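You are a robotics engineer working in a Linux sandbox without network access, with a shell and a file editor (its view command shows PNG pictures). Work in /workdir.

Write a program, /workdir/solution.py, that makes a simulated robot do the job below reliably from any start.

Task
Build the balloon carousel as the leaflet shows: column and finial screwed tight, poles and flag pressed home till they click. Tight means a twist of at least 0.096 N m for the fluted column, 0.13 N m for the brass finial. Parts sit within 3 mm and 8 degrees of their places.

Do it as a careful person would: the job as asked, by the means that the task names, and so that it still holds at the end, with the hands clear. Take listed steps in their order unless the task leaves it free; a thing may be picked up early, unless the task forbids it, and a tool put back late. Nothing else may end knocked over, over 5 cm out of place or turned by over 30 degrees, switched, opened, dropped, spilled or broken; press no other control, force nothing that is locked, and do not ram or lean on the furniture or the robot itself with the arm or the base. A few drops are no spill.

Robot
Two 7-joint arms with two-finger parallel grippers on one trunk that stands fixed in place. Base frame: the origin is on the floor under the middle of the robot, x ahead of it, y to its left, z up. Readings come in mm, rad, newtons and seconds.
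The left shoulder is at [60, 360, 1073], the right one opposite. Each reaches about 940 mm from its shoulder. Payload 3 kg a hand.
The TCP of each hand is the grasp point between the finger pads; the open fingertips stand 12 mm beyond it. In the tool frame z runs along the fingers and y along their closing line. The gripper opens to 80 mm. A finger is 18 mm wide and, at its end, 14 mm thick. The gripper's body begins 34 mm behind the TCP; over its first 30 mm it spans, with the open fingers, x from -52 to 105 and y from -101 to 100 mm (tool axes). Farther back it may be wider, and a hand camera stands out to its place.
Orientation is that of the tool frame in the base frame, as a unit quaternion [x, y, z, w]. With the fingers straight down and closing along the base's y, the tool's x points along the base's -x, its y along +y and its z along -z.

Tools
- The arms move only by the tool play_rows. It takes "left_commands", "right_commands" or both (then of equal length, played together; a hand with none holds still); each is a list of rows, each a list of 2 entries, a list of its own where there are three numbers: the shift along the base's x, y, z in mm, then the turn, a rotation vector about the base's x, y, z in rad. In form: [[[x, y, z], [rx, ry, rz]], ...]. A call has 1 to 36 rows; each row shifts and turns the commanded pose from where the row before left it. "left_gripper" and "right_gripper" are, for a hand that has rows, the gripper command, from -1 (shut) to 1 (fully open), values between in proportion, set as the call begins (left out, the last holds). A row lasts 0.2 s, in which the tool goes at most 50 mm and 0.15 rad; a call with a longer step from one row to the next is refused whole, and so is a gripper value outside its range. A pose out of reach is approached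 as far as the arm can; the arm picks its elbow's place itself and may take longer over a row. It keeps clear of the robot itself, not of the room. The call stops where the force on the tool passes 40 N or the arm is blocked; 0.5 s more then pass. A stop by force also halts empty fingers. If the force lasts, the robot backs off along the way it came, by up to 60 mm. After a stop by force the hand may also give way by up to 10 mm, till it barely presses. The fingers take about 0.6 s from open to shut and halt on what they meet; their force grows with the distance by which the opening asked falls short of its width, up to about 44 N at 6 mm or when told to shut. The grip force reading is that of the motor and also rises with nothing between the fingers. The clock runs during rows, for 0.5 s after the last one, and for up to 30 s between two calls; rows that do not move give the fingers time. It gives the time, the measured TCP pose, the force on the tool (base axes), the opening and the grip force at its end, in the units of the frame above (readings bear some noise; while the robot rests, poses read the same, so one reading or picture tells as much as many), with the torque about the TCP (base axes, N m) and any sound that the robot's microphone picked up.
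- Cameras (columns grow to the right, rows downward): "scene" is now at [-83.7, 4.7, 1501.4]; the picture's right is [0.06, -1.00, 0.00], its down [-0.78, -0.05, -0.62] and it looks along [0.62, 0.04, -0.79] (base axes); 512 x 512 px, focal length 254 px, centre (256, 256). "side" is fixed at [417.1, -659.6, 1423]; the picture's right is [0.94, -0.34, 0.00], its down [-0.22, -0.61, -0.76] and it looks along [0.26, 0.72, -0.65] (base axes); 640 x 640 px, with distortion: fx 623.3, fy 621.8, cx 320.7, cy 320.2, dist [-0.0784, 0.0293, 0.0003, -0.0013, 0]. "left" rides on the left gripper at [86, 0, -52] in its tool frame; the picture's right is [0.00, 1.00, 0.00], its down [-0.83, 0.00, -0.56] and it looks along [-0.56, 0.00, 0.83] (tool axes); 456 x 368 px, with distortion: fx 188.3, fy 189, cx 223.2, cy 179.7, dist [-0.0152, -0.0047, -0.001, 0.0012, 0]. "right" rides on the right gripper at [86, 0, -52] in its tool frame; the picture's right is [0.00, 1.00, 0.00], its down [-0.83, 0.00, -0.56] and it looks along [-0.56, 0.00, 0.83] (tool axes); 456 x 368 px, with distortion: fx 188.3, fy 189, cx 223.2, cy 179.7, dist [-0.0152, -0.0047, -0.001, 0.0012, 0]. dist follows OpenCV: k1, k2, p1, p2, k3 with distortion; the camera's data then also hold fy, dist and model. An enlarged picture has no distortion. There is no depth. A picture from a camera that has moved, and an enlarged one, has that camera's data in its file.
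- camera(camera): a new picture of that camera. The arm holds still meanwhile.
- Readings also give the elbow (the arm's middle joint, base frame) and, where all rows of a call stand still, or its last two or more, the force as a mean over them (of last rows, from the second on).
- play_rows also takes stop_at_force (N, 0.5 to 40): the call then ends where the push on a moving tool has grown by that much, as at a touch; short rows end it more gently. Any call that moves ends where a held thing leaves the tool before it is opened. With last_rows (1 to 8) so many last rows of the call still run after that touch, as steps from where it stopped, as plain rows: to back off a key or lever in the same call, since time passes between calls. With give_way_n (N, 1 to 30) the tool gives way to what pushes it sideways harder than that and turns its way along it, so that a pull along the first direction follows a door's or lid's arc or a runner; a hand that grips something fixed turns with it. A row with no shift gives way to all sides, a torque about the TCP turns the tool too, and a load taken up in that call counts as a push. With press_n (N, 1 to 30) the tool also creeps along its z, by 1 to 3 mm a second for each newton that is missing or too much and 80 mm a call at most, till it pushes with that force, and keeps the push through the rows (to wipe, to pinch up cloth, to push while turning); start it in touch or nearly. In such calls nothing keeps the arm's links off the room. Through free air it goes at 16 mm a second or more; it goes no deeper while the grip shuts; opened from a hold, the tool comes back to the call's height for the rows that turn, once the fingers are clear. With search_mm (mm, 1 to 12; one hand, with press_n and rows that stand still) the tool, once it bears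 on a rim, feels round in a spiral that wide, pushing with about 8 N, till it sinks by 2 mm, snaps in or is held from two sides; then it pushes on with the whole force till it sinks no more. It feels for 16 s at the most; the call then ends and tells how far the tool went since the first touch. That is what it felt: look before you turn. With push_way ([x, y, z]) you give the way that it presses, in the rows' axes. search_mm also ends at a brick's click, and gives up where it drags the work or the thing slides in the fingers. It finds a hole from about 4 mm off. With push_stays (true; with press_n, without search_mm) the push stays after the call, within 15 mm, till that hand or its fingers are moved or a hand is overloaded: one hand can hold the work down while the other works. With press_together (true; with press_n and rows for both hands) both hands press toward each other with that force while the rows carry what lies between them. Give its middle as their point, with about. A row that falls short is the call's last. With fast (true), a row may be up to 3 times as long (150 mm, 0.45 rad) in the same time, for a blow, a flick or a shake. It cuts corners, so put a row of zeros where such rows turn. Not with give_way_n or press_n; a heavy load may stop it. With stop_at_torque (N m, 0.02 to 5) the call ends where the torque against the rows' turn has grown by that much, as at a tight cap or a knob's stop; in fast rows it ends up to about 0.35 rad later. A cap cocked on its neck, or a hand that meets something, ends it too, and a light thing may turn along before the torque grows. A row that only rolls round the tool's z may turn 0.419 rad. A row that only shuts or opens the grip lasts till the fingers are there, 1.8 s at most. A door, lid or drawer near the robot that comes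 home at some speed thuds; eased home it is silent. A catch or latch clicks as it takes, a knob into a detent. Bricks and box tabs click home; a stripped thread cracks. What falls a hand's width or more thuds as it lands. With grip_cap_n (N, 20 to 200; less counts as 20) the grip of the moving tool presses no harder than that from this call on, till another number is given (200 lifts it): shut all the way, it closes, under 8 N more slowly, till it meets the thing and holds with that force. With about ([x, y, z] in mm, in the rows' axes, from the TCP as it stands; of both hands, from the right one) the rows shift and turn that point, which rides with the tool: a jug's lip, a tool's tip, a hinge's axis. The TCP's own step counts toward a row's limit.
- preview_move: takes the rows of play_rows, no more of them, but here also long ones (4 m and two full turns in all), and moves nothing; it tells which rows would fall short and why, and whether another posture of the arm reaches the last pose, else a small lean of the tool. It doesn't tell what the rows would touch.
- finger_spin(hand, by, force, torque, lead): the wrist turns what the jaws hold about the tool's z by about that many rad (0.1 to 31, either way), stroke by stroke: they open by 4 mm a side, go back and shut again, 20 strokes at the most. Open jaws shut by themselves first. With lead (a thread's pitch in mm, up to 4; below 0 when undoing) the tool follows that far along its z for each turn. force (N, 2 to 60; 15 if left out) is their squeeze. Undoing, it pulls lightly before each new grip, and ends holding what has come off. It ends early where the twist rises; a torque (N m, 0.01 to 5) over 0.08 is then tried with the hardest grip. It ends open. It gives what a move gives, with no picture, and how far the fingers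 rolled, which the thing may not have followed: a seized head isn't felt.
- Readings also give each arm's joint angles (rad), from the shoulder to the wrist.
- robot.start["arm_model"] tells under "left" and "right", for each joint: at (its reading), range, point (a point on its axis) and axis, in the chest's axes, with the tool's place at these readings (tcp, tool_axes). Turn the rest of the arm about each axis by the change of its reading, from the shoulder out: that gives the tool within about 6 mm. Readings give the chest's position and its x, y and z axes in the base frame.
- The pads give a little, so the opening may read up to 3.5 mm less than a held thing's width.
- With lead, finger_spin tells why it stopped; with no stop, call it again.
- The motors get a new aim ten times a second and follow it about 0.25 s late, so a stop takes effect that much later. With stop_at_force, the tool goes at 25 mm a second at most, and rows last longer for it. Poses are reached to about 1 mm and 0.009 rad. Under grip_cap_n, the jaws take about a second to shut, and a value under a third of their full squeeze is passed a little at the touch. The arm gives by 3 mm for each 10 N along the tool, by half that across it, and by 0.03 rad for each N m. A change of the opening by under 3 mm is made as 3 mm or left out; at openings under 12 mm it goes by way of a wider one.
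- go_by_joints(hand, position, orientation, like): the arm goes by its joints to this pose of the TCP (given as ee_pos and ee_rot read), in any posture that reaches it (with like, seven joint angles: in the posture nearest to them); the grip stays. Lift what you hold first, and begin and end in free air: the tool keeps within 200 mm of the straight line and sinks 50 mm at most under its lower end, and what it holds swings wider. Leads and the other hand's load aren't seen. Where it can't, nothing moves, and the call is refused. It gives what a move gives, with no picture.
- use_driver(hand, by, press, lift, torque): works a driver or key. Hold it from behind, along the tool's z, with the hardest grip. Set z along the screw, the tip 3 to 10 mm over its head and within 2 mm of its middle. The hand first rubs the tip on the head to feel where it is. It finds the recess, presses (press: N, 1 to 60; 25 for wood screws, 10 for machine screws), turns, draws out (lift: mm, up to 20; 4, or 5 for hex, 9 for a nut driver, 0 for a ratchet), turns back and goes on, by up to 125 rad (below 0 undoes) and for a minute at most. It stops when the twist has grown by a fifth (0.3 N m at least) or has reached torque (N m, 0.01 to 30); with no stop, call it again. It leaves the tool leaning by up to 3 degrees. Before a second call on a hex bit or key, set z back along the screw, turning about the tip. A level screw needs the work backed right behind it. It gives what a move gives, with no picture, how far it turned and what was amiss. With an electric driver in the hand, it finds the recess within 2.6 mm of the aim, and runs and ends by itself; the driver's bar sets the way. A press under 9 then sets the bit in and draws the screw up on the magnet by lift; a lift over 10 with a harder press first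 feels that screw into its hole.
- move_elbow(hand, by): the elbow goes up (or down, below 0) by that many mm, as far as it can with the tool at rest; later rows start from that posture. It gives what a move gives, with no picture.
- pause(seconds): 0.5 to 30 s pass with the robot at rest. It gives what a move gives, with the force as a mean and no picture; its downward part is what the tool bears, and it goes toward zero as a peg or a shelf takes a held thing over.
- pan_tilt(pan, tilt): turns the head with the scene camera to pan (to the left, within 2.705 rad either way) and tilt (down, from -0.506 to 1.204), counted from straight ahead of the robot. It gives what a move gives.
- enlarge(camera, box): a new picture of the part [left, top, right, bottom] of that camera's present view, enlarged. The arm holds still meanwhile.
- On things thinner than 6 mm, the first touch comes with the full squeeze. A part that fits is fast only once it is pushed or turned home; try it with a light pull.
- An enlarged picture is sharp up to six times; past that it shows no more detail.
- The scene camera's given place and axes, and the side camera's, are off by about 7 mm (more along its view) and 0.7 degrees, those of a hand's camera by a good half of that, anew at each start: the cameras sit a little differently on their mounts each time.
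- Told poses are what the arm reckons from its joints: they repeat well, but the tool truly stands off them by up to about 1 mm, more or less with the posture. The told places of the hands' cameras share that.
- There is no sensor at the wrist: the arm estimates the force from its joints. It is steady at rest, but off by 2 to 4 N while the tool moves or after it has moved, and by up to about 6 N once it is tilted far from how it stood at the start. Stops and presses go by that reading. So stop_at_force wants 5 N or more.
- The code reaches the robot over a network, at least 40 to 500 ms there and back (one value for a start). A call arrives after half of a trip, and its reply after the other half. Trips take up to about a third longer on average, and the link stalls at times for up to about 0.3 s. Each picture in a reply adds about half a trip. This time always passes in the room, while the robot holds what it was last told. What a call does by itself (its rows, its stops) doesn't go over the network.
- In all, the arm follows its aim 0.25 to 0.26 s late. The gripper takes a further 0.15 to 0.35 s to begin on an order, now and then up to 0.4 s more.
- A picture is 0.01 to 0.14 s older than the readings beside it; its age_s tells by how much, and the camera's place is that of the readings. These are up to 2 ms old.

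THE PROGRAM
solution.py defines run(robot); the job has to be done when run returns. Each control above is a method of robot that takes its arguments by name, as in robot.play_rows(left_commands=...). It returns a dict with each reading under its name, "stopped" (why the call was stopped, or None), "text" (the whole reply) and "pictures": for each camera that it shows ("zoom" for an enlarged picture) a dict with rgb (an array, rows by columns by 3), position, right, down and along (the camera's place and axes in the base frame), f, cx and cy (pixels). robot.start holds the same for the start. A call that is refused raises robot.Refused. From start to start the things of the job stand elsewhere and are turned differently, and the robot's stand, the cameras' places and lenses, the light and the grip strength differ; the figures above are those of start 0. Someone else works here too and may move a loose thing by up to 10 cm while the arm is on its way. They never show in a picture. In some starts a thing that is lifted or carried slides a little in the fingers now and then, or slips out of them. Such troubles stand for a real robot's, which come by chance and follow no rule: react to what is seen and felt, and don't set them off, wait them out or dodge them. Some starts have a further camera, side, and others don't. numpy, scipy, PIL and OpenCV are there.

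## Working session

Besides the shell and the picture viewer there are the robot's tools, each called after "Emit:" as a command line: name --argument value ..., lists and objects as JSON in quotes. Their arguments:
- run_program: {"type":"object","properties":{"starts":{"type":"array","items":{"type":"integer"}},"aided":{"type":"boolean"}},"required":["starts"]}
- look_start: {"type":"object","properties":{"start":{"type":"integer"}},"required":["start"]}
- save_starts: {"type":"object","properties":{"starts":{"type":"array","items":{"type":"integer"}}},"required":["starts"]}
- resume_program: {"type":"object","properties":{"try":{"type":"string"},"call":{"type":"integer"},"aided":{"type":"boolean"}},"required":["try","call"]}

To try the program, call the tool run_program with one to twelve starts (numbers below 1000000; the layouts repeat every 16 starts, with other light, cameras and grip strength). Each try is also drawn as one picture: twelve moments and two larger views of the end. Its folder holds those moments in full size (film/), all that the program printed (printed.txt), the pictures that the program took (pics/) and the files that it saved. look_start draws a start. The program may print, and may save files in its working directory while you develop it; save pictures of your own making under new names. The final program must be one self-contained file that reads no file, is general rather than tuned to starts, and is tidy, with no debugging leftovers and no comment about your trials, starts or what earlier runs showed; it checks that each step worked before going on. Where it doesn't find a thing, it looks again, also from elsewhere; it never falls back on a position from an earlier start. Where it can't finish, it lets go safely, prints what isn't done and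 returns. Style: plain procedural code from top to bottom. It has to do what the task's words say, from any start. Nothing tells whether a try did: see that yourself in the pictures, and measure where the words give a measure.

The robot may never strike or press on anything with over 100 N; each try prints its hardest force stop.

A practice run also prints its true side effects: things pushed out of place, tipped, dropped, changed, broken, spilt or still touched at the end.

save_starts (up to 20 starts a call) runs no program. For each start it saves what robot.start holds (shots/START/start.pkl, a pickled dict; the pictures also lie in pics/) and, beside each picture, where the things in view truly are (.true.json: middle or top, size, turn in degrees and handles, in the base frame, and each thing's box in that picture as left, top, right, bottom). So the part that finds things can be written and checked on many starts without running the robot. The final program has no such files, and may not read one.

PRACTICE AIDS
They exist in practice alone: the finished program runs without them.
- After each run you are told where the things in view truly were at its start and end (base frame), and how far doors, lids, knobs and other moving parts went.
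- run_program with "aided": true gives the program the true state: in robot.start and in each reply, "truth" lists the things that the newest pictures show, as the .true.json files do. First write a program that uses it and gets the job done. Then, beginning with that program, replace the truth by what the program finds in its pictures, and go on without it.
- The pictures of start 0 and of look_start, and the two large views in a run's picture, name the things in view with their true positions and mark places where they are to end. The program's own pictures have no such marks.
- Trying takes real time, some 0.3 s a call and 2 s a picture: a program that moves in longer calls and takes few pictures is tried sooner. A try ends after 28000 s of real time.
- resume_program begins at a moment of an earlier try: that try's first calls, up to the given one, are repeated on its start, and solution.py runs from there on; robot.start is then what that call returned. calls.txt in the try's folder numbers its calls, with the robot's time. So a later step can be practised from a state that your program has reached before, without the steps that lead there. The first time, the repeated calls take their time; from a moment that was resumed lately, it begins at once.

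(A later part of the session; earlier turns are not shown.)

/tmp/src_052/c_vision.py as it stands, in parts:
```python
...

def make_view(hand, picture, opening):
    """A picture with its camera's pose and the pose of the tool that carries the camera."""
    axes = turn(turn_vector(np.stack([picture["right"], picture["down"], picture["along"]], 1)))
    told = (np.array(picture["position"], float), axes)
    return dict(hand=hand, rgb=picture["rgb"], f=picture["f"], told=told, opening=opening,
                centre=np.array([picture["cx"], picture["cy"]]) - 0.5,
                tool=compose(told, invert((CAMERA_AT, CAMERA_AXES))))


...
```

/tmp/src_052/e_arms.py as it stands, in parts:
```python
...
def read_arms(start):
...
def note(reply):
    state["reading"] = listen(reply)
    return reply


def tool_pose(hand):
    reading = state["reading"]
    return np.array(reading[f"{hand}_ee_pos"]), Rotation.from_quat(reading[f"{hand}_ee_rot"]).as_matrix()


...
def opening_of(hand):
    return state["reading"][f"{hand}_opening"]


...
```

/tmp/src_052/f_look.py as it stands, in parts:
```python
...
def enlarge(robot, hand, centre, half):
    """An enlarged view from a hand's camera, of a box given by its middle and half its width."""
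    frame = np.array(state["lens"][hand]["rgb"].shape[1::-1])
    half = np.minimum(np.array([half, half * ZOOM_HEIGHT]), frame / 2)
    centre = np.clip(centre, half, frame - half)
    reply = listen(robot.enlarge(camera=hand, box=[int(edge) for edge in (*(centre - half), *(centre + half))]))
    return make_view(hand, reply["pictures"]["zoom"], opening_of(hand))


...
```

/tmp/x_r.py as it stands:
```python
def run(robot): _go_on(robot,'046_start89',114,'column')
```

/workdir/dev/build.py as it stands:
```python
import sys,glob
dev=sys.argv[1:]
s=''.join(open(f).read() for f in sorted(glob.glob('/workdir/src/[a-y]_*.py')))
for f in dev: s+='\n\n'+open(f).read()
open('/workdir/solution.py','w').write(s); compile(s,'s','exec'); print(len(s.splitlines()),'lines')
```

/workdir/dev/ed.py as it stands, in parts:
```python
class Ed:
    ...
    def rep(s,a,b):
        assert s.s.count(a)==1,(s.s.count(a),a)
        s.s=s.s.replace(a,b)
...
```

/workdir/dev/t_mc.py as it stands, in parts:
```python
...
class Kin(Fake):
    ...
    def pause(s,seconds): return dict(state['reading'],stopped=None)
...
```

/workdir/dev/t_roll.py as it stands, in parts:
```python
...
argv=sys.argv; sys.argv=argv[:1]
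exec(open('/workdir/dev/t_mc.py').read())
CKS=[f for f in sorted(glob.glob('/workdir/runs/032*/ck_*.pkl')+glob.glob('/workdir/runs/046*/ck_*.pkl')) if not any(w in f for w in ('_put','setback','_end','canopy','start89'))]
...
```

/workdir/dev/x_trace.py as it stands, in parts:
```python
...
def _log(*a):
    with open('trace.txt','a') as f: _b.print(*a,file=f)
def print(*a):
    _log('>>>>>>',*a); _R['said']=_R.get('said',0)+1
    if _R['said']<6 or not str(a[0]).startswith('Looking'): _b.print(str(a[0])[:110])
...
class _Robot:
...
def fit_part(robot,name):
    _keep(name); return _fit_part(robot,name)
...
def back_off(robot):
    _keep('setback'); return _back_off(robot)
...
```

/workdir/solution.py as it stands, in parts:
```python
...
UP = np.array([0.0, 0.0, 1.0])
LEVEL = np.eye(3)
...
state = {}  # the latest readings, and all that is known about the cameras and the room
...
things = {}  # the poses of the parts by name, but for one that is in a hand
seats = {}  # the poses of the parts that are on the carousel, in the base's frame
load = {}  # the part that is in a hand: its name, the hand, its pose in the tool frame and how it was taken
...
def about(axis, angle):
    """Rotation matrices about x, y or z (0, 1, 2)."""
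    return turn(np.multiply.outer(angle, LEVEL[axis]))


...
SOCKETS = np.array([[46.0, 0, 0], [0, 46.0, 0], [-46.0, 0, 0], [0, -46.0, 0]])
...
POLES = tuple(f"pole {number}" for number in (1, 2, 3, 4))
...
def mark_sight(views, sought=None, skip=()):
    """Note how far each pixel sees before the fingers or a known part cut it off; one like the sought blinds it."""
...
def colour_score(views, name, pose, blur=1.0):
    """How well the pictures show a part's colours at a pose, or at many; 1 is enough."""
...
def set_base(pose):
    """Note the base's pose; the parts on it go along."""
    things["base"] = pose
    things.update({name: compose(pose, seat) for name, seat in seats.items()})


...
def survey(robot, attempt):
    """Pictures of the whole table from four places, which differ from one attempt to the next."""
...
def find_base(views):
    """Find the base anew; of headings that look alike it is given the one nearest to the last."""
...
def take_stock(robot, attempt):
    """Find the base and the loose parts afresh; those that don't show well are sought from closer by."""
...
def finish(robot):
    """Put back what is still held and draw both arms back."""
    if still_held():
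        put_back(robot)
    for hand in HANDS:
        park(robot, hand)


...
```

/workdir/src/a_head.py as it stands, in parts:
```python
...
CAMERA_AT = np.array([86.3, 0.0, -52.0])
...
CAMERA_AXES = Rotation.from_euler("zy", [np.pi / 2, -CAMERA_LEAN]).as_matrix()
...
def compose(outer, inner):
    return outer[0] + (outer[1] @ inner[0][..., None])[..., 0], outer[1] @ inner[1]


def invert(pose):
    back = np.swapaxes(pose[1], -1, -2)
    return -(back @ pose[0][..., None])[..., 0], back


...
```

```bash
cd /workdir; python3 - <<'E'
import sys
sys.path.insert(0,'/workdir/dev')
from ed import Ed
with Ed('src/c_vision.py') as e:
    e.rep('''def make_view(hand, picture, opening):''','''def make_view(hand, picture, tool, opening):''')
    e.rep('''    return dict(hand=hand, rgb=picture["rgb"], f=picture["f"], told=told, opening=opening,
                centre=np.array([picture["cx"], picture["cy"]]) - 0.5,
                tool=compose(told, invert((CAMERA_AT, CAMERA_AXES))))''','''    return dict(hand=hand, rgb=picture["rgb"], f=picture["f"], told=told, tool=tool, opening=opening,
                centre=np.array([picture["cx"], picture["cy"]]) - 0.5)''')
with Ed('src/f_look.py') as e:
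    e.rep('''reply["pictures"]["zoom"], opening_of(hand))''','''reply["pictures"]["zoom"], tool_pose(hand), opening_of(hand))''')
E
grep -n "make_view" src/*.py dev/*.py | head; cat dev/x_resume.py dev/x_go.py; cat dev/t_head2.py; cat runs/051_start114/printed.txt | head; wc -l runs/051_start114/calls.txt; cat runs/051_start122/printed.txt | head -5
```

```text
src/c_vision.py:5:def make_view(hand, picture, tool, opening):
src/f_look.py:17:    return make_view(hand, reply["pictures"]["zoom"], tool_pose(hand), opening_of(hand))
dev/fake.py:40:    return make_view(h,pic_at(run,n),op[-1] if op else 80.)
dev/t_head.py:11:        hand=L[-1][3]; p=pic_at(run,int(L[-1][1])); view=make_view(hand,p,opening_of(hand))
dev/t_head2.py:24:    V=[make_view('right' if i<8 else 'left',pic_at(run,c),80.) for i,c in enumerate(cs)]
dev/t_head2.py:28:        W=[make_view('right',pic_at(run,c),80.) for c in g]; things[name]=p
dev/t_head3.py:10:V=[make_view('right' if i<8 else 'left',pic_at(run,c),80.) for i,c in enumerate(cs)]
dev/t_room.py:9:    V=[make_view('right' if k<8 else 'left',pic(run,k),80) for k in range(16)]
dev/t_survey.py:11:    V=[make_view(e['hand'],e['pic'],80) for e in L[2:]]
dev/vt.py:19:            v=make_view(e['hand'],e['pic'],e['read'][e['hand']+'_opening']); v['read']=e['read']; return v
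def _resume(robot,run,call):
    import glob
    n,name,st,ar,th,se,lo=_p.load(open(glob.glob(f'/workdir/runs/{run}/ck_{call:04d}_*.pkl')[0],'rb'))
    for a,b in ((state,st),(arms,ar),(things,th),(seats,se),(load,lo)): a.clear(); a.update(b)
    state.setdefault('laid',{}); state.setdefault('rims',np.zeros((0,4))); note(robot.pause(seconds=0.5))
    return name
def _go_on(robot,run,call,last=None):
    robot=_Robot(robot); _R['n']=call
    name=_resume(robot,run,call)
    todo=[s for s in STEPS[STEPS.index(state['step']):]] if name=='setback' else list(STEPS[STEPS.index(name.replace('put','')):])
    if last: todo=todo[:todo.index(last)+1]
    attempt,failures=int(name=='setback'),0
    while todo and failures<PATIENCE:
        try:
            if attempt:
                back_off(robot); take_stock(robot,attempt)
            while todo:
                state['step']=todo[0]; fit_part(robot,todo[0]); todo.pop(0); failures,state['doubt']=0,0.0
        except Exception as trouble:
            print(f'Looking again: {trouble}.'); attempt,failures=attempt+1,failures+1; state['doubt']+=0.7
    finish(robot); print('left',todo)
exec(open('/tmp/see.py').read().split("if __name__")[0])
class Replay(Fake):
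    def __init__(s,start,run): Fake.__init__(s,start); s.say=False; s.run=run; s.k=0; s.r['stopped']=None
    def enlarge(s,camera,box): s.k+=1; return dict(pictures=dict(zoom=pic(s.run,s.k-1)))
def setup(s):
    run=f'051_start{s}'; f=f'/tmp/st_{s}.pkl'; import os
    r=Replay(pickle.load(open(f'/workdir/shots/{s}/start.pkl','rb')),run); begin(r)
    if not os.path.exists(f):
        take_stock(r,0); pickle.dump((dict(state),dict(things)),open(f,'wb'))
    a,b=pickle.load(open(f,'rb')); state.update(a); things.update(b)
    return r,run
def hand_of(run,c):
    return None
def show(p): return f"{(p[0]+p[1][:,2]*25).round(1)} tilt {tilt(p[1]):.2f}" if p else None
if __name__=='__main__':
  for s,name,base,yaw,first,close in ((114,'balloon blue',(678,9),104,277,[]),(122,'balloon red',(657,-81),56,272,[316,318])):
    r,run=setup(s)
    for n in ('column',*POLES): things.pop(n)
    set_base((np.r_[base,state['table']],about(2,np.radians(yaw+45))))
    seats['column']=(42*UP,LEVEL)
    for n,k in zip(POLES,SOCKETS): seats[n]=(k+31*UP,LEVEL)
    set_base(things['base']); things.pop(name)
    cs=[c for c,f in zooms(run) if c>first][:16]
    V=[make_view('right' if i<8 else 'left',pic_at(run,c),80.) for i,c in enumerate(cs)]
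    t=time.time(); p,sure=search(V,name,spots_for(name)); print(s,show(p),sure,time.time()-t)
    things[name]=p
    for g in ([[c] for c in close]+[close] if close else []):
        W=[make_view('right',pic_at(run,c),80.) for c in g]; things[name]=p
        mark_sight(W,name); q,sure=settle_pose(W,name,p); print('   close',g,show(q),sure,colour_score(W,name,q))
    things[name]=p; map_table(V); ways=grasps(name,(0,)); print('gaps',np.sort(hand_gap('right',ways['tool'],43.4,['left']))[-20:],floor_of(name),drop_of(name,p),ways['tool'][0][:9,2],state['table'])
    print('seat plan',plan_grasp(name,seat_goals(name),(0,)))
    skews=np.arange(-3,5)*0.4
    t=time.time(); plan=plan_grasp(name,spare_goals(name,p),skews); print(plan,time.time()-t)
    ways=grasps(name,skews); tool=tuple(x[plan['choice']] for x in ways['tool']); held=compose(invert(tool),p); print('tool',tool[0],tool[1][:,2],tool[1][:,0],'slant',slant_of(held))
    r.set(plan['hand'],plan['joints']); note(r.r); del things[name]
    hinge=tool[1][:,1]*np.sign(slant_of(held))
    for a in np.linspace(1.5,0.8,8):
        g=spare_goals(name,(p[0],turn(a*hinge)@p[1])); j,c=rank_goals(plan['hand'],held,ways['opening'],g,[other(plan['hand'])])
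        tl=compose(g['poses'],invert(held)); print(round(a,2),'tilt',tilt(g['poses'][1][0]).round(2),'n',np.isfinite(c).sum(),c.min().round(2),'gap',hand_gap(plan['hand'],tl,ways['opening'],[other(plan['hand'])]).max().round(1))
Looking again: the balloon blue is not where it was.
Looking again: the balloon blue is not to be seen.
Looking again: the balloon blue is not to be seen.
Looking again: the balloon blue is not to be seen.
Looking again: the balloon blue is not to be seen.
Looking again: the balloon blue is not to be seen.
Looking again: the balloon blue is not to be seen.
Looking again: the balloon blue is not to be seen.
Not done: balloon blue, balloon yellow, balloon green, canopy, finial, flag
910 runs/051_start114/calls.txt
Looking again: the balloon red is not where it was.
Looking again: the balloon red is not where it was.
Looking again: the balloon red is not where it was.
Looking again: the balloon red is not to be seen.
Looking again: the balloon red is not to be seen.
```

```bash
cd /workdir; ls runs/051_start114 | head; sed -n 266,284p runs/051_start114/calls.txt | cut -c1-150; ls /tmp/st_*.pkl; sed -n 1,60p /tmp/see.py; cat dev/t_head3.py | head -30; grep -n "def set_base" -A10 src/*.py; grep -n "def fit_carousel" -A25 src/d_find.py
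```

```text
calls.txt
film
film.png
pics
printed.txt
solution.py
266 457.3 s play_rows
267 459.2 s play_rows
268 459.4 s enlarge
269 459.8 s enlarge
270 464.4 s go_by_joints
271 467.5 s go_by_joints
272 468.7 s play_rows
273 471.1 s go_by_joints
274 473.6 s go_by_joints
275 475.0 s play_rows
276 475.2 s enlarge
277 478.4 s pause
278 479.7 s play_rows
279 481.4 s play_rows
280 482.7 s play_rows
281 485.0 s go_by_joints
282 487.4 s go_by_joints
283 488.6 s play_rows
284 491.8 s go_by_joints
/tmp/st_114.pkl
/tmp/st_122.pkl
exec(open('/workdir/dev/fake.py').read())
import json
def zooms(run):
    L=[l.split() for l in open(f'/workdir/runs/{run}/calls.txt')]
    en=[int(l[0]) for l in L if l[-1]=='enlarge']
    fs=sorted(glob.glob(f'/workdir/runs/{run}/pics/*_zoom.png'),key=lambda s:int(s.split('/')[-1].split('_')[0]))
    return list(zip(en,fs))
def showing(run,p,lo,hi,border=5):
    out=[]
    for c,f in zooms(run):
        if not lo<=c<=hi: continue
        d=json.load(open(f[:-3]+'json')); d['rgb']=np.zeros((373,456,3))
        v=make_view('right',d,80.); px,dep=project(v,np.array([p],float))
        if in_frame(v,px,border)[0] and dep[0]>20: out.append(c)
    return out
if __name__=='__main__':
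    run=sys.argv[1]; p=list(map(float,sys.argv[2:5])); lo,hi=map(int,sys.argv[5:7])
    cs=showing(run,p,lo,hi); print(cs)
    sheet([pic_at(run,c)['rgb'] for c in cs[:9]],3,'/tmp/v.png')
exec(open("dev/t_head2.py").read().split("\nif __name__")[0])
s,name,base,yaw,first=122,'balloon red',(657,-81),56,272
r,run=setup(s)
for n in ('column',*POLES): things.pop(n)
set_base((np.r_[base,state['table']],about(2,np.radians(yaw+45))))
seats['column']=(42*UP,LEVEL)
for n,k in zip(POLES,SOCKETS): seats[n]=(k+31*UP,LEVEL)
set_base(things['base']); things.pop(name)
cs=[c for c,f in zooms(run) if c>first][:16]
V=[make_view('right' if i<8 else 'left',pic_at(run,c),80.) for i,c in enumerate(cs)]
p,sure=search(V,name,spots_for(name)); things[name]=p; map_table(V)
im=np.clip(state['heights']*4,0,255).astype(np.uint8); im=np.stack([im]*3,-1)
for n,q in things.items():
    for b in balls_at(kind_of(n),q): cv2.circle(im,(int((b[1]-MAP_Y[0])/CELL),int((b[0]-MAP_X[0])/CELL)),int(b[3]/CELL),(255,0,0),-1)
sheet([im[::-1,::-1]],1,'/tmp/v.png',4)
skews=np.arange(-3,5)*0.4
print('green',plan_grasp('balloon green',spare_goals('balloon green',things['balloon green']),skews))
things.pop('balloon green')
ways=grasps(name,(0,)); g=hand_gap('right',ways['tool'],43.4,['left']).reshape(24,9); print(g.round())
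plan=plan_grasp(name,spare_goals(name,p),skews); print(plan)
tool=tuple(x[plan['choice']] for x in ways['tool']); held=compose(invert(tool),p); print('tool',tool[0],tool[1][:,2],tool[1][:,0],'slant',slant_of(held))
src/d_find.py:265:def set_base(pose):
src/d_find.py-266-    """Note the base's pose; the parts on it go along."""
src/d_find.py-267-    things["base"] = pose
src/d_find.py-268-    things.update({name: compose(pose, seat) for name, seat in seats.items()})
src/d_find.py-269-
src/d_find.py-270-
src/d_find.py-271-def top_piece():
src/d_find.py-272-    """The widest part that shows from above, the base or the canopy on it, and its seat."""
src/d_find.py-273-    return ("canopy", seats["canopy"]) if "canopy" in seats else ("base", (np.zeros(3), LEVEL))
src/d_find.py-274-
src/d_find.py-275-
288:def fit_carousel(views, place, most):
289-    """The base's pose near a place, turned from its last by up to some angle, and how well the pictures bear it out."""
290-    (name, seat), last = top_piece(), things["base"]
291-    riders = [(pole, seats[pole]) for pole in POLES if pole in seats and name == "base"]
292-    set_base((place, last[1]))
293-    swing, fits = base_turn(views, most), []
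294-    for angle in [0, swing] if abs(swing) > 0.03 else [0]:
295-        set_base((place, about(2, angle) @ last[1]))
296-        pose, sure = fit(views, name, things[name], [name], [3, 3, 0.5, 0.002, 0.002, 0.1], riders=riders)
297-        found, axes = compose(pose, invert(seat))
298-        fits.append(((found, about(2, heading(axes))), sure))
299-    set_base(last)
300-    return max(fits, key=surety)
301-
302-
303-def known_balls(skip):
304-    """All known parts but some, as balls."""
305-    balls = [balls_at(kind_of(name), pose) for name, pose in things.items() if name not in skip]
306-    return np.concatenate([np.zeros((0, 4)), *balls])
307-
308-
309-def hidden(eyes, points, skip):
310-    """For many places of a camera, whether a known part stands between it and a point."""
311-    balls, rays = known_balls(skip), unit(eyes - points)[:, None]
312-    offsets = balls[:, :3] - np.broadcast_to(points, eyes.shape)[:, None]
313-    along = (offsets * rays).sum(-1)
```

```bash
cd /workdir; sed -i "s/v=make_view('right',d,80.)/v=make_view('right',d,None,80.)/" /tmp/see.py; cat > /tmp/x_h.py <<'E'
def _head(robot,s,name,base,yaw,done):
    robot=_Robot(robot); _R['n']=0
    a,b=_p.load(open(f'/tmp/st_{s}.pkl','rb')); state.update(a); things.update(b)
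    import pickle
    st=pickle.load(open(f'/workdir/shots/{s}/start.pkl','rb')); read_arms(st)
    note(robot.pause(seconds=0.5))
    for n in ('column',*POLES,*done): things.pop(n)
    set_base((np.r_[base,state['table']],about(2,np.radians(yaw+45))))
    seats['column']=(42*UP,LEVEL)
    for n,k in zip(POLES,SOCKETS): seats[n]=(k+31*UP,LEVEL)
    set_base(things['base']); state['step']=name; state['lost_at']=things[name][0]
    back_off(robot)
    if done:
        views=survey(robot,0); find_base(views); best=[]
        for k in SOCKETS:
            seats['balloon red']=(k+60*UP,LEVEL); set_base(things['base']); mark_sight(views,'balloon red')
            best.append(float(colour_score(views,'balloon red',things['balloon red'])))
        print('red',best); _log(best)
        seats['balloon red']=(SOCKETS[np.argmax(best)]+60*UP,LEVEL); set_base(things['base'])
    todo=[name]; attempt,failures=1,0
    while todo and failures<6:
        try:
            back_off(robot); take_stock(robot,attempt)
            while todo:
                state['step']=todo[0]; fit_part(robot,todo[0]); todo.pop(0)
        except Exception as trouble:
            print(f'Looking again: {trouble}.'); attempt,failures=attempt+1,failures+(3 if isinstance(trouble, Missing) else 1); state['doubt']+=0.7
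    finish(robot); print('left',todo)
E
echo "def run(robot): _head(robot,114,'balloon blue',(678,9),104,['balloon red'])" > /tmp/x_r.py; python3 dev/build.py dev/x_trace.py /tmp/x_h.py /tmp/x_r.py; tail -3 solution.py; grep -n "def read_arms" -A14 src/e_arms.py
```

```text
2440 lines


def run(robot): _head(robot,114,'balloon blue',(678,9),104,['balloon red'])
21:def read_arms(start):
22-    chest = (np.array(start["chest position"]), np.array(start["chest axes"]).T)
23-    for hand in HANDS:
24-        model = {key: np.array(value, float) for key, value in start["arm_model"][hand].items()}
25-        arms[hand] = dict(at=model["at"], range=model["range"], point=place_points(chest, model["point"]),
26-                          axis=unit(model["axis"] @ chest[1].T),
27-                          tool=compose(chest, (model["tcp"], turn(turn_vector(model["tool_axes"].T)))))
28-
29-
30-def arm_chain(hand, joints):
31-    """For many sets of joint angles: the tool's poses, and a point on each joint's axis and that axis."""
32-    arm = arms[hand]
33-    link, points, axes = (np.zeros((len(joints), 3)), np.tile(LEVEL, (len(joints), 1, 1))), [], []
34-    for point, axis, angle in zip(arm["point"], arm["axis"], (joints - arm["at"]).T):
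35-        points.append(link[0] + link[1] @ point)
```

Emit:
resume_program --try "051_start114" --call 276

```text
start 114: the program ran to its end; ended at 715 s after 138 calls; force stops 0; side effects: none; picture: runs/054_start114/film.png
truly, at the start (base frame, mm): carousel base middle [678.0, 9.0, 747.0], turned 118.0 degrees; little balloon middle [815.0, -121.0, 745.0], turned 113.0 degrees; little balloon middle [536.0, -207.0, 745.0], turned 134.0 degrees; little balloon middle [679.0, -248.0, 763.0], turned 145.0 degrees; little balloon middle [844.0, -50.0, 745.0], turned 89.0 degrees; striped canopy middle [656.0, 197.0, 739.0], turned 65.0 degrees; fluted column middle [824.0, 231.0, 803.0], turned -83.0 degrees; brass pole middle [623.0, -196.0, 788.0], turned -90.0 degrees; brass pole middle [683.0, -196.0, 788.0], turned -90.0 degrees; brass pole middle [743.0, -196.0, 788.0], turned -90.0 degrees; brass pole middle [803.0, -197.0, 788.0], turned -90.0 degrees; brass finial middle [793.0, 425.0, 734.0], turned 109.0 degrees; little flag middle [717.0, 398.0, 726.0], turned -82.0 degrees; carousel parts board middle [712.0, -228.0, 738.0], turned -90.0 degrees; peg board middle [817.0, 286.0, 732.0], turned -83.0 degrees
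truly, at the end (base frame, mm): carousel base middle [678.0, 9.0, 747.0], turned 104.0 degrees; little balloon middle [638.0, 33.0, 805.0], turned 120.0 degrees; little balloon middle [701.0, 48.0, 805.0], turned 37.0 degrees; little balloon middle [679.0, -248.0, 763.0], turned 145.0 degrees; little balloon middle [844.0, -50.0, 745.0], turned 89.0 degrees; striped canopy middle [656.0, 197.0, 739.0], turned 65.0 degrees; fluted column middle [678.0, 9.0, 832.0], turned -119.0 degrees; brass pole middle [638.0, 33.0, 812.0], turned -102.0 degrees; brass pole middle [717.0, -15.0, 812.0], turned -146.0 degrees; brass pole middle [702.0, 48.0, 812.0], turned -24.0 degrees; brass pole middle [654.0, -30.0, 812.0], turned 92.0 degrees; brass finial middle [793.0, 425.0, 734.0], turned 109.0 degrees; little flag middle [717.0, 398.0, 726.0], turned -82.0 degrees
red
left
```

```bash
cd /workdir; grep -v 'base_turn\| fit \[' runs/054_start114/trace.txt | cut -c1-170
```

```text
   481    4 back_off   -> None 
   510   34 find_base [16]  -> None 
>>>>>> red [1.3292436631019877, 0.0, 0.0, 0.0]
[1.3292436631019877, 0.0, 0.0, 0.0]
   514   35 back_off   -> None 
   541   64  find_base [16]  -> None 
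   541   64  search [16] canopy arr(353045, 3)  -> (<[656.7 196.8 720.1] h-70 t0.0>,0.71) 
   541   64  search [16] balloon blue arr(353045, 3)  -> (<[ 568.1 -175.   770.2] h180 t178.6>,0.42) 
   541   64  search [16] balloon yellow arr(353045, 3)  -> (<[ 679.6 -248.6  738. ] h-108 t0.0>,0.55) 
   541   64  search [16] balloon green arr(353045, 3)  -> (<[843.7 -51.2 720.4] h-170 t0.0>,0.58) 
   541   64  search [16] finial arr(353045, 3)  -> (<[793.7 422.9 720. ] h150 t0.0>,0.71) 
   541   64  search [16] flag arr(353045, 3)  -> (<[732.6 402.  737.8] h-31 t117.5>,0.63) 
   580   72  search [20] balloon blue arr(353045, 3)  -> (<[ 568.3 -175.4  768.7] h180 t178.7>,0.56) 
   580   72 take_stock 1  -> None 
      base <[678.5   8.3 718.2] h149 t0.0>
      column <[678.5   8.3 760.2] h149 t0.0>
      pole 1 <[639.3  32.3 749.2] h149 t0.0>
      pole 2 <[654.6 -30.9 749.2] h149 t0.0>
      pole 3 <[717.8 -15.6 749.2] h149 t0.0>
      pole 4 <[702.5  47.6 749.2] h149 t0.0>
      balloon red <[639.3  32.3 778.2] h149 t0.0>
      canopy <[656.7 196.8 720.1] h-70 t0.0>
      balloon yellow <[ 679.6 -248.6  738. ] h-108 t0.0>
      balloon green <[843.7 -51.2 720.4] h-170 t0.0>
      finial <[793.7 422.9 720. ] h150 t0.0>
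      flag <[732.6 402.  737.8] h-31 t117.5>
      balloon blue <[ 568.3 -175.4  768.7] h180 t178.7>
      levels [720.2, 718.8] wall 492 offs [array([ 2.2,  0.4,  4.6, -1.9, -4. ,  1.7]), array([-0.8, -1.6, -2.5,  3.8,  1.1,  3.5])]
   596   76   locate [2] balloon blue  -> 1.90 <[ 567.8 -175.2  769.3] h-180 t179.0>
   596   76  look_closely balloon blue  -> None 
   596   76  pick_up balloon blue {..}  -> False {}
   607   80    locate [1] balloon blue  -> 2.80 <[ 568.6 -174.8  771.5] h-180 t179.5>
   620   85    lower right 73.34  -> 2.14 z [ 568.8 -174.9  735. ] F [-0.8, -1.9, 6.9] op 44.8 clicked False
   625   89   pick_up balloon blue {..} arr(8,)  -> True right w 29.8 slant -134 <[ 24.7  -0.3 -24.5] h125 t45.6>
   632   91    carry {..}  -> 2 
   637   93    lower right 35.81 6  -> 1.81 z [ 561.3 -147.4  735.1] F [-1.3, -3.0, 0.2] op 29.8 clicked False
   640   95   lay_down {..} {..} {..} {..} {..} {..} {..} {..} {..} {..} {..} {..} {..} {..}  -> None 
   640   95  shift_aside balloon blue  -> True 
   648  100   locate [2] balloon blue  -> 24.37 <[ 608.3 -140.3  725.6] h-162 t77.0>
   648  100  look_closely balloon blue  -> None 
   666  108   locate [1] balloon blue  -> 3.30 <[ 606.4 -139.1  726.7] h-169 t75.4>
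   678  114   lower left 53.67  -> 3.17 z [ 575.2 -149.8  733.7] F [-2.0, 0.2, 6.3] op 43.2 clicked False
   685  120  pick_up balloon blue {..}  -> True left w 28.0 slant -64 <[30.8 -0.2 14.8] h-177 t116.3>
   693  124   carry {..}  -> 24 
   693  125    fit_load {..} False  -> (<[701.9  47.8 886.3] h-121 t1.5>,0.81) 
   693  125    fit_load {..} True  -> (<[701.9  47.8 886.3] h-121 t1.5>,0.81) 
   693  125   look_at_load   -> None <[31.7 -1.2 14.3] h-176 t114.8><[701.9  47.8 886.3] h-121 t1.5>
   693  126    look_at_base left  -> True <[676.9   8.5 720.5] h148 t0.0>
   693  127    look_at_tip left pole 4  -> [701.27  48.51 873.91] 
   693  127   look_at_seat [  0. -46.  60.]  -> [701.27  48.51 780.47] 
   706  132   lower left 69.21 6  -> 0.31 z [701.3  48.1 843.6] F [-0.9, -2.5, 2.7] op 28.0 clicked False
   709  134  put_on balloon blue  -> None 
   709  135    look_at_base left  -> True <[676.8   8.4 720.2] h148 t0.0>
   709  136   gauge left balloon blue  -> True 
   709  136  inspect left balloon blue  -> None <[  0.  -46.   61.6] h90 t0.0>
   709  136 fit_part balloon blue  -> None 
   714  138 finish   -> None 
>>>>>> left []
```

View /workdir/runs/054_start114/film.png

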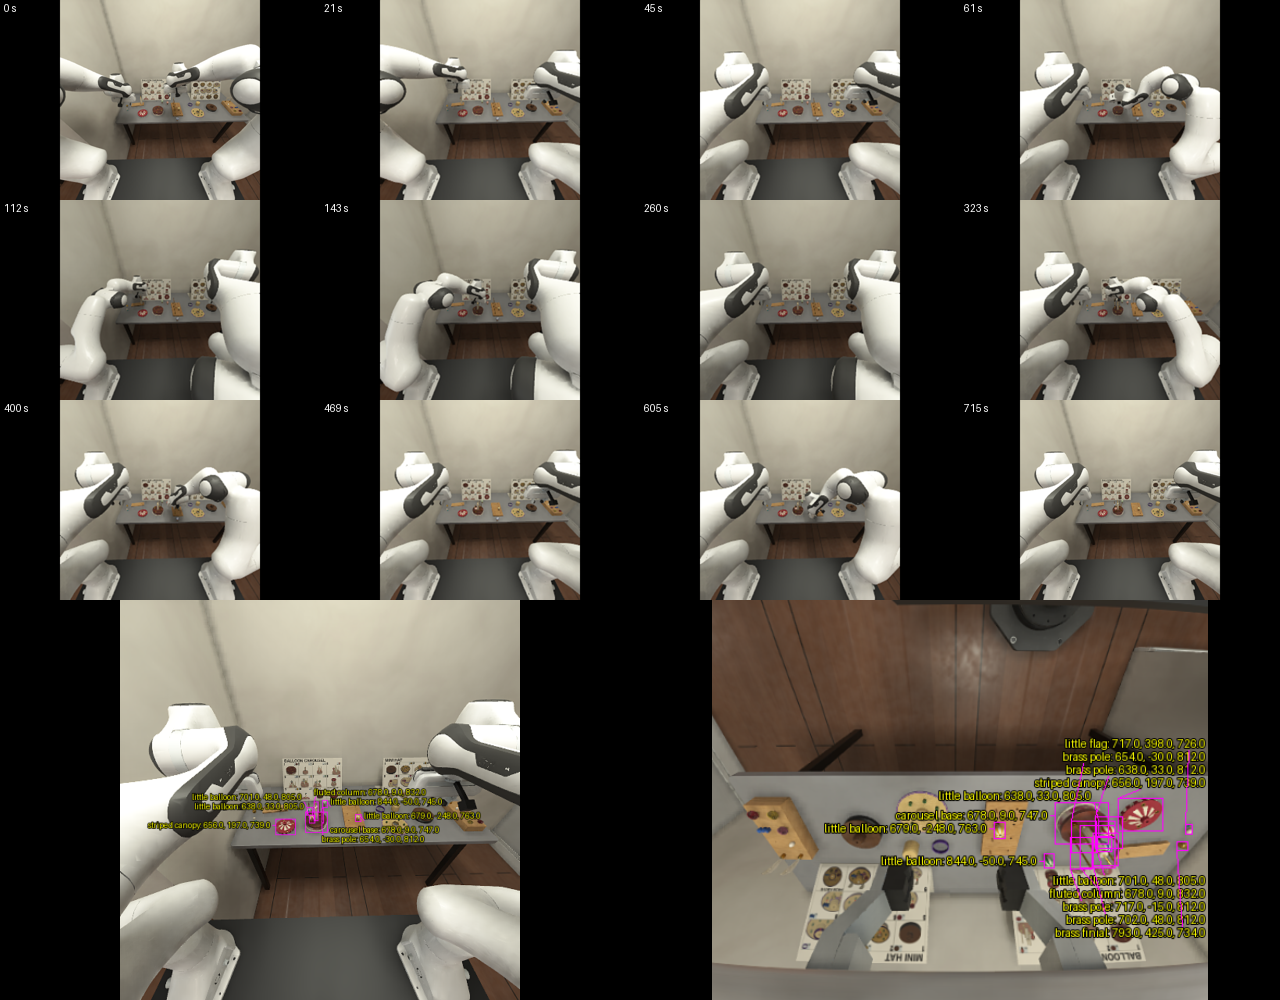

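```bash
cd /workdir; cp -r src /tmp/src_055; python3 dev/build.py dev/x_trace.py
```

```text
2407 lines
```

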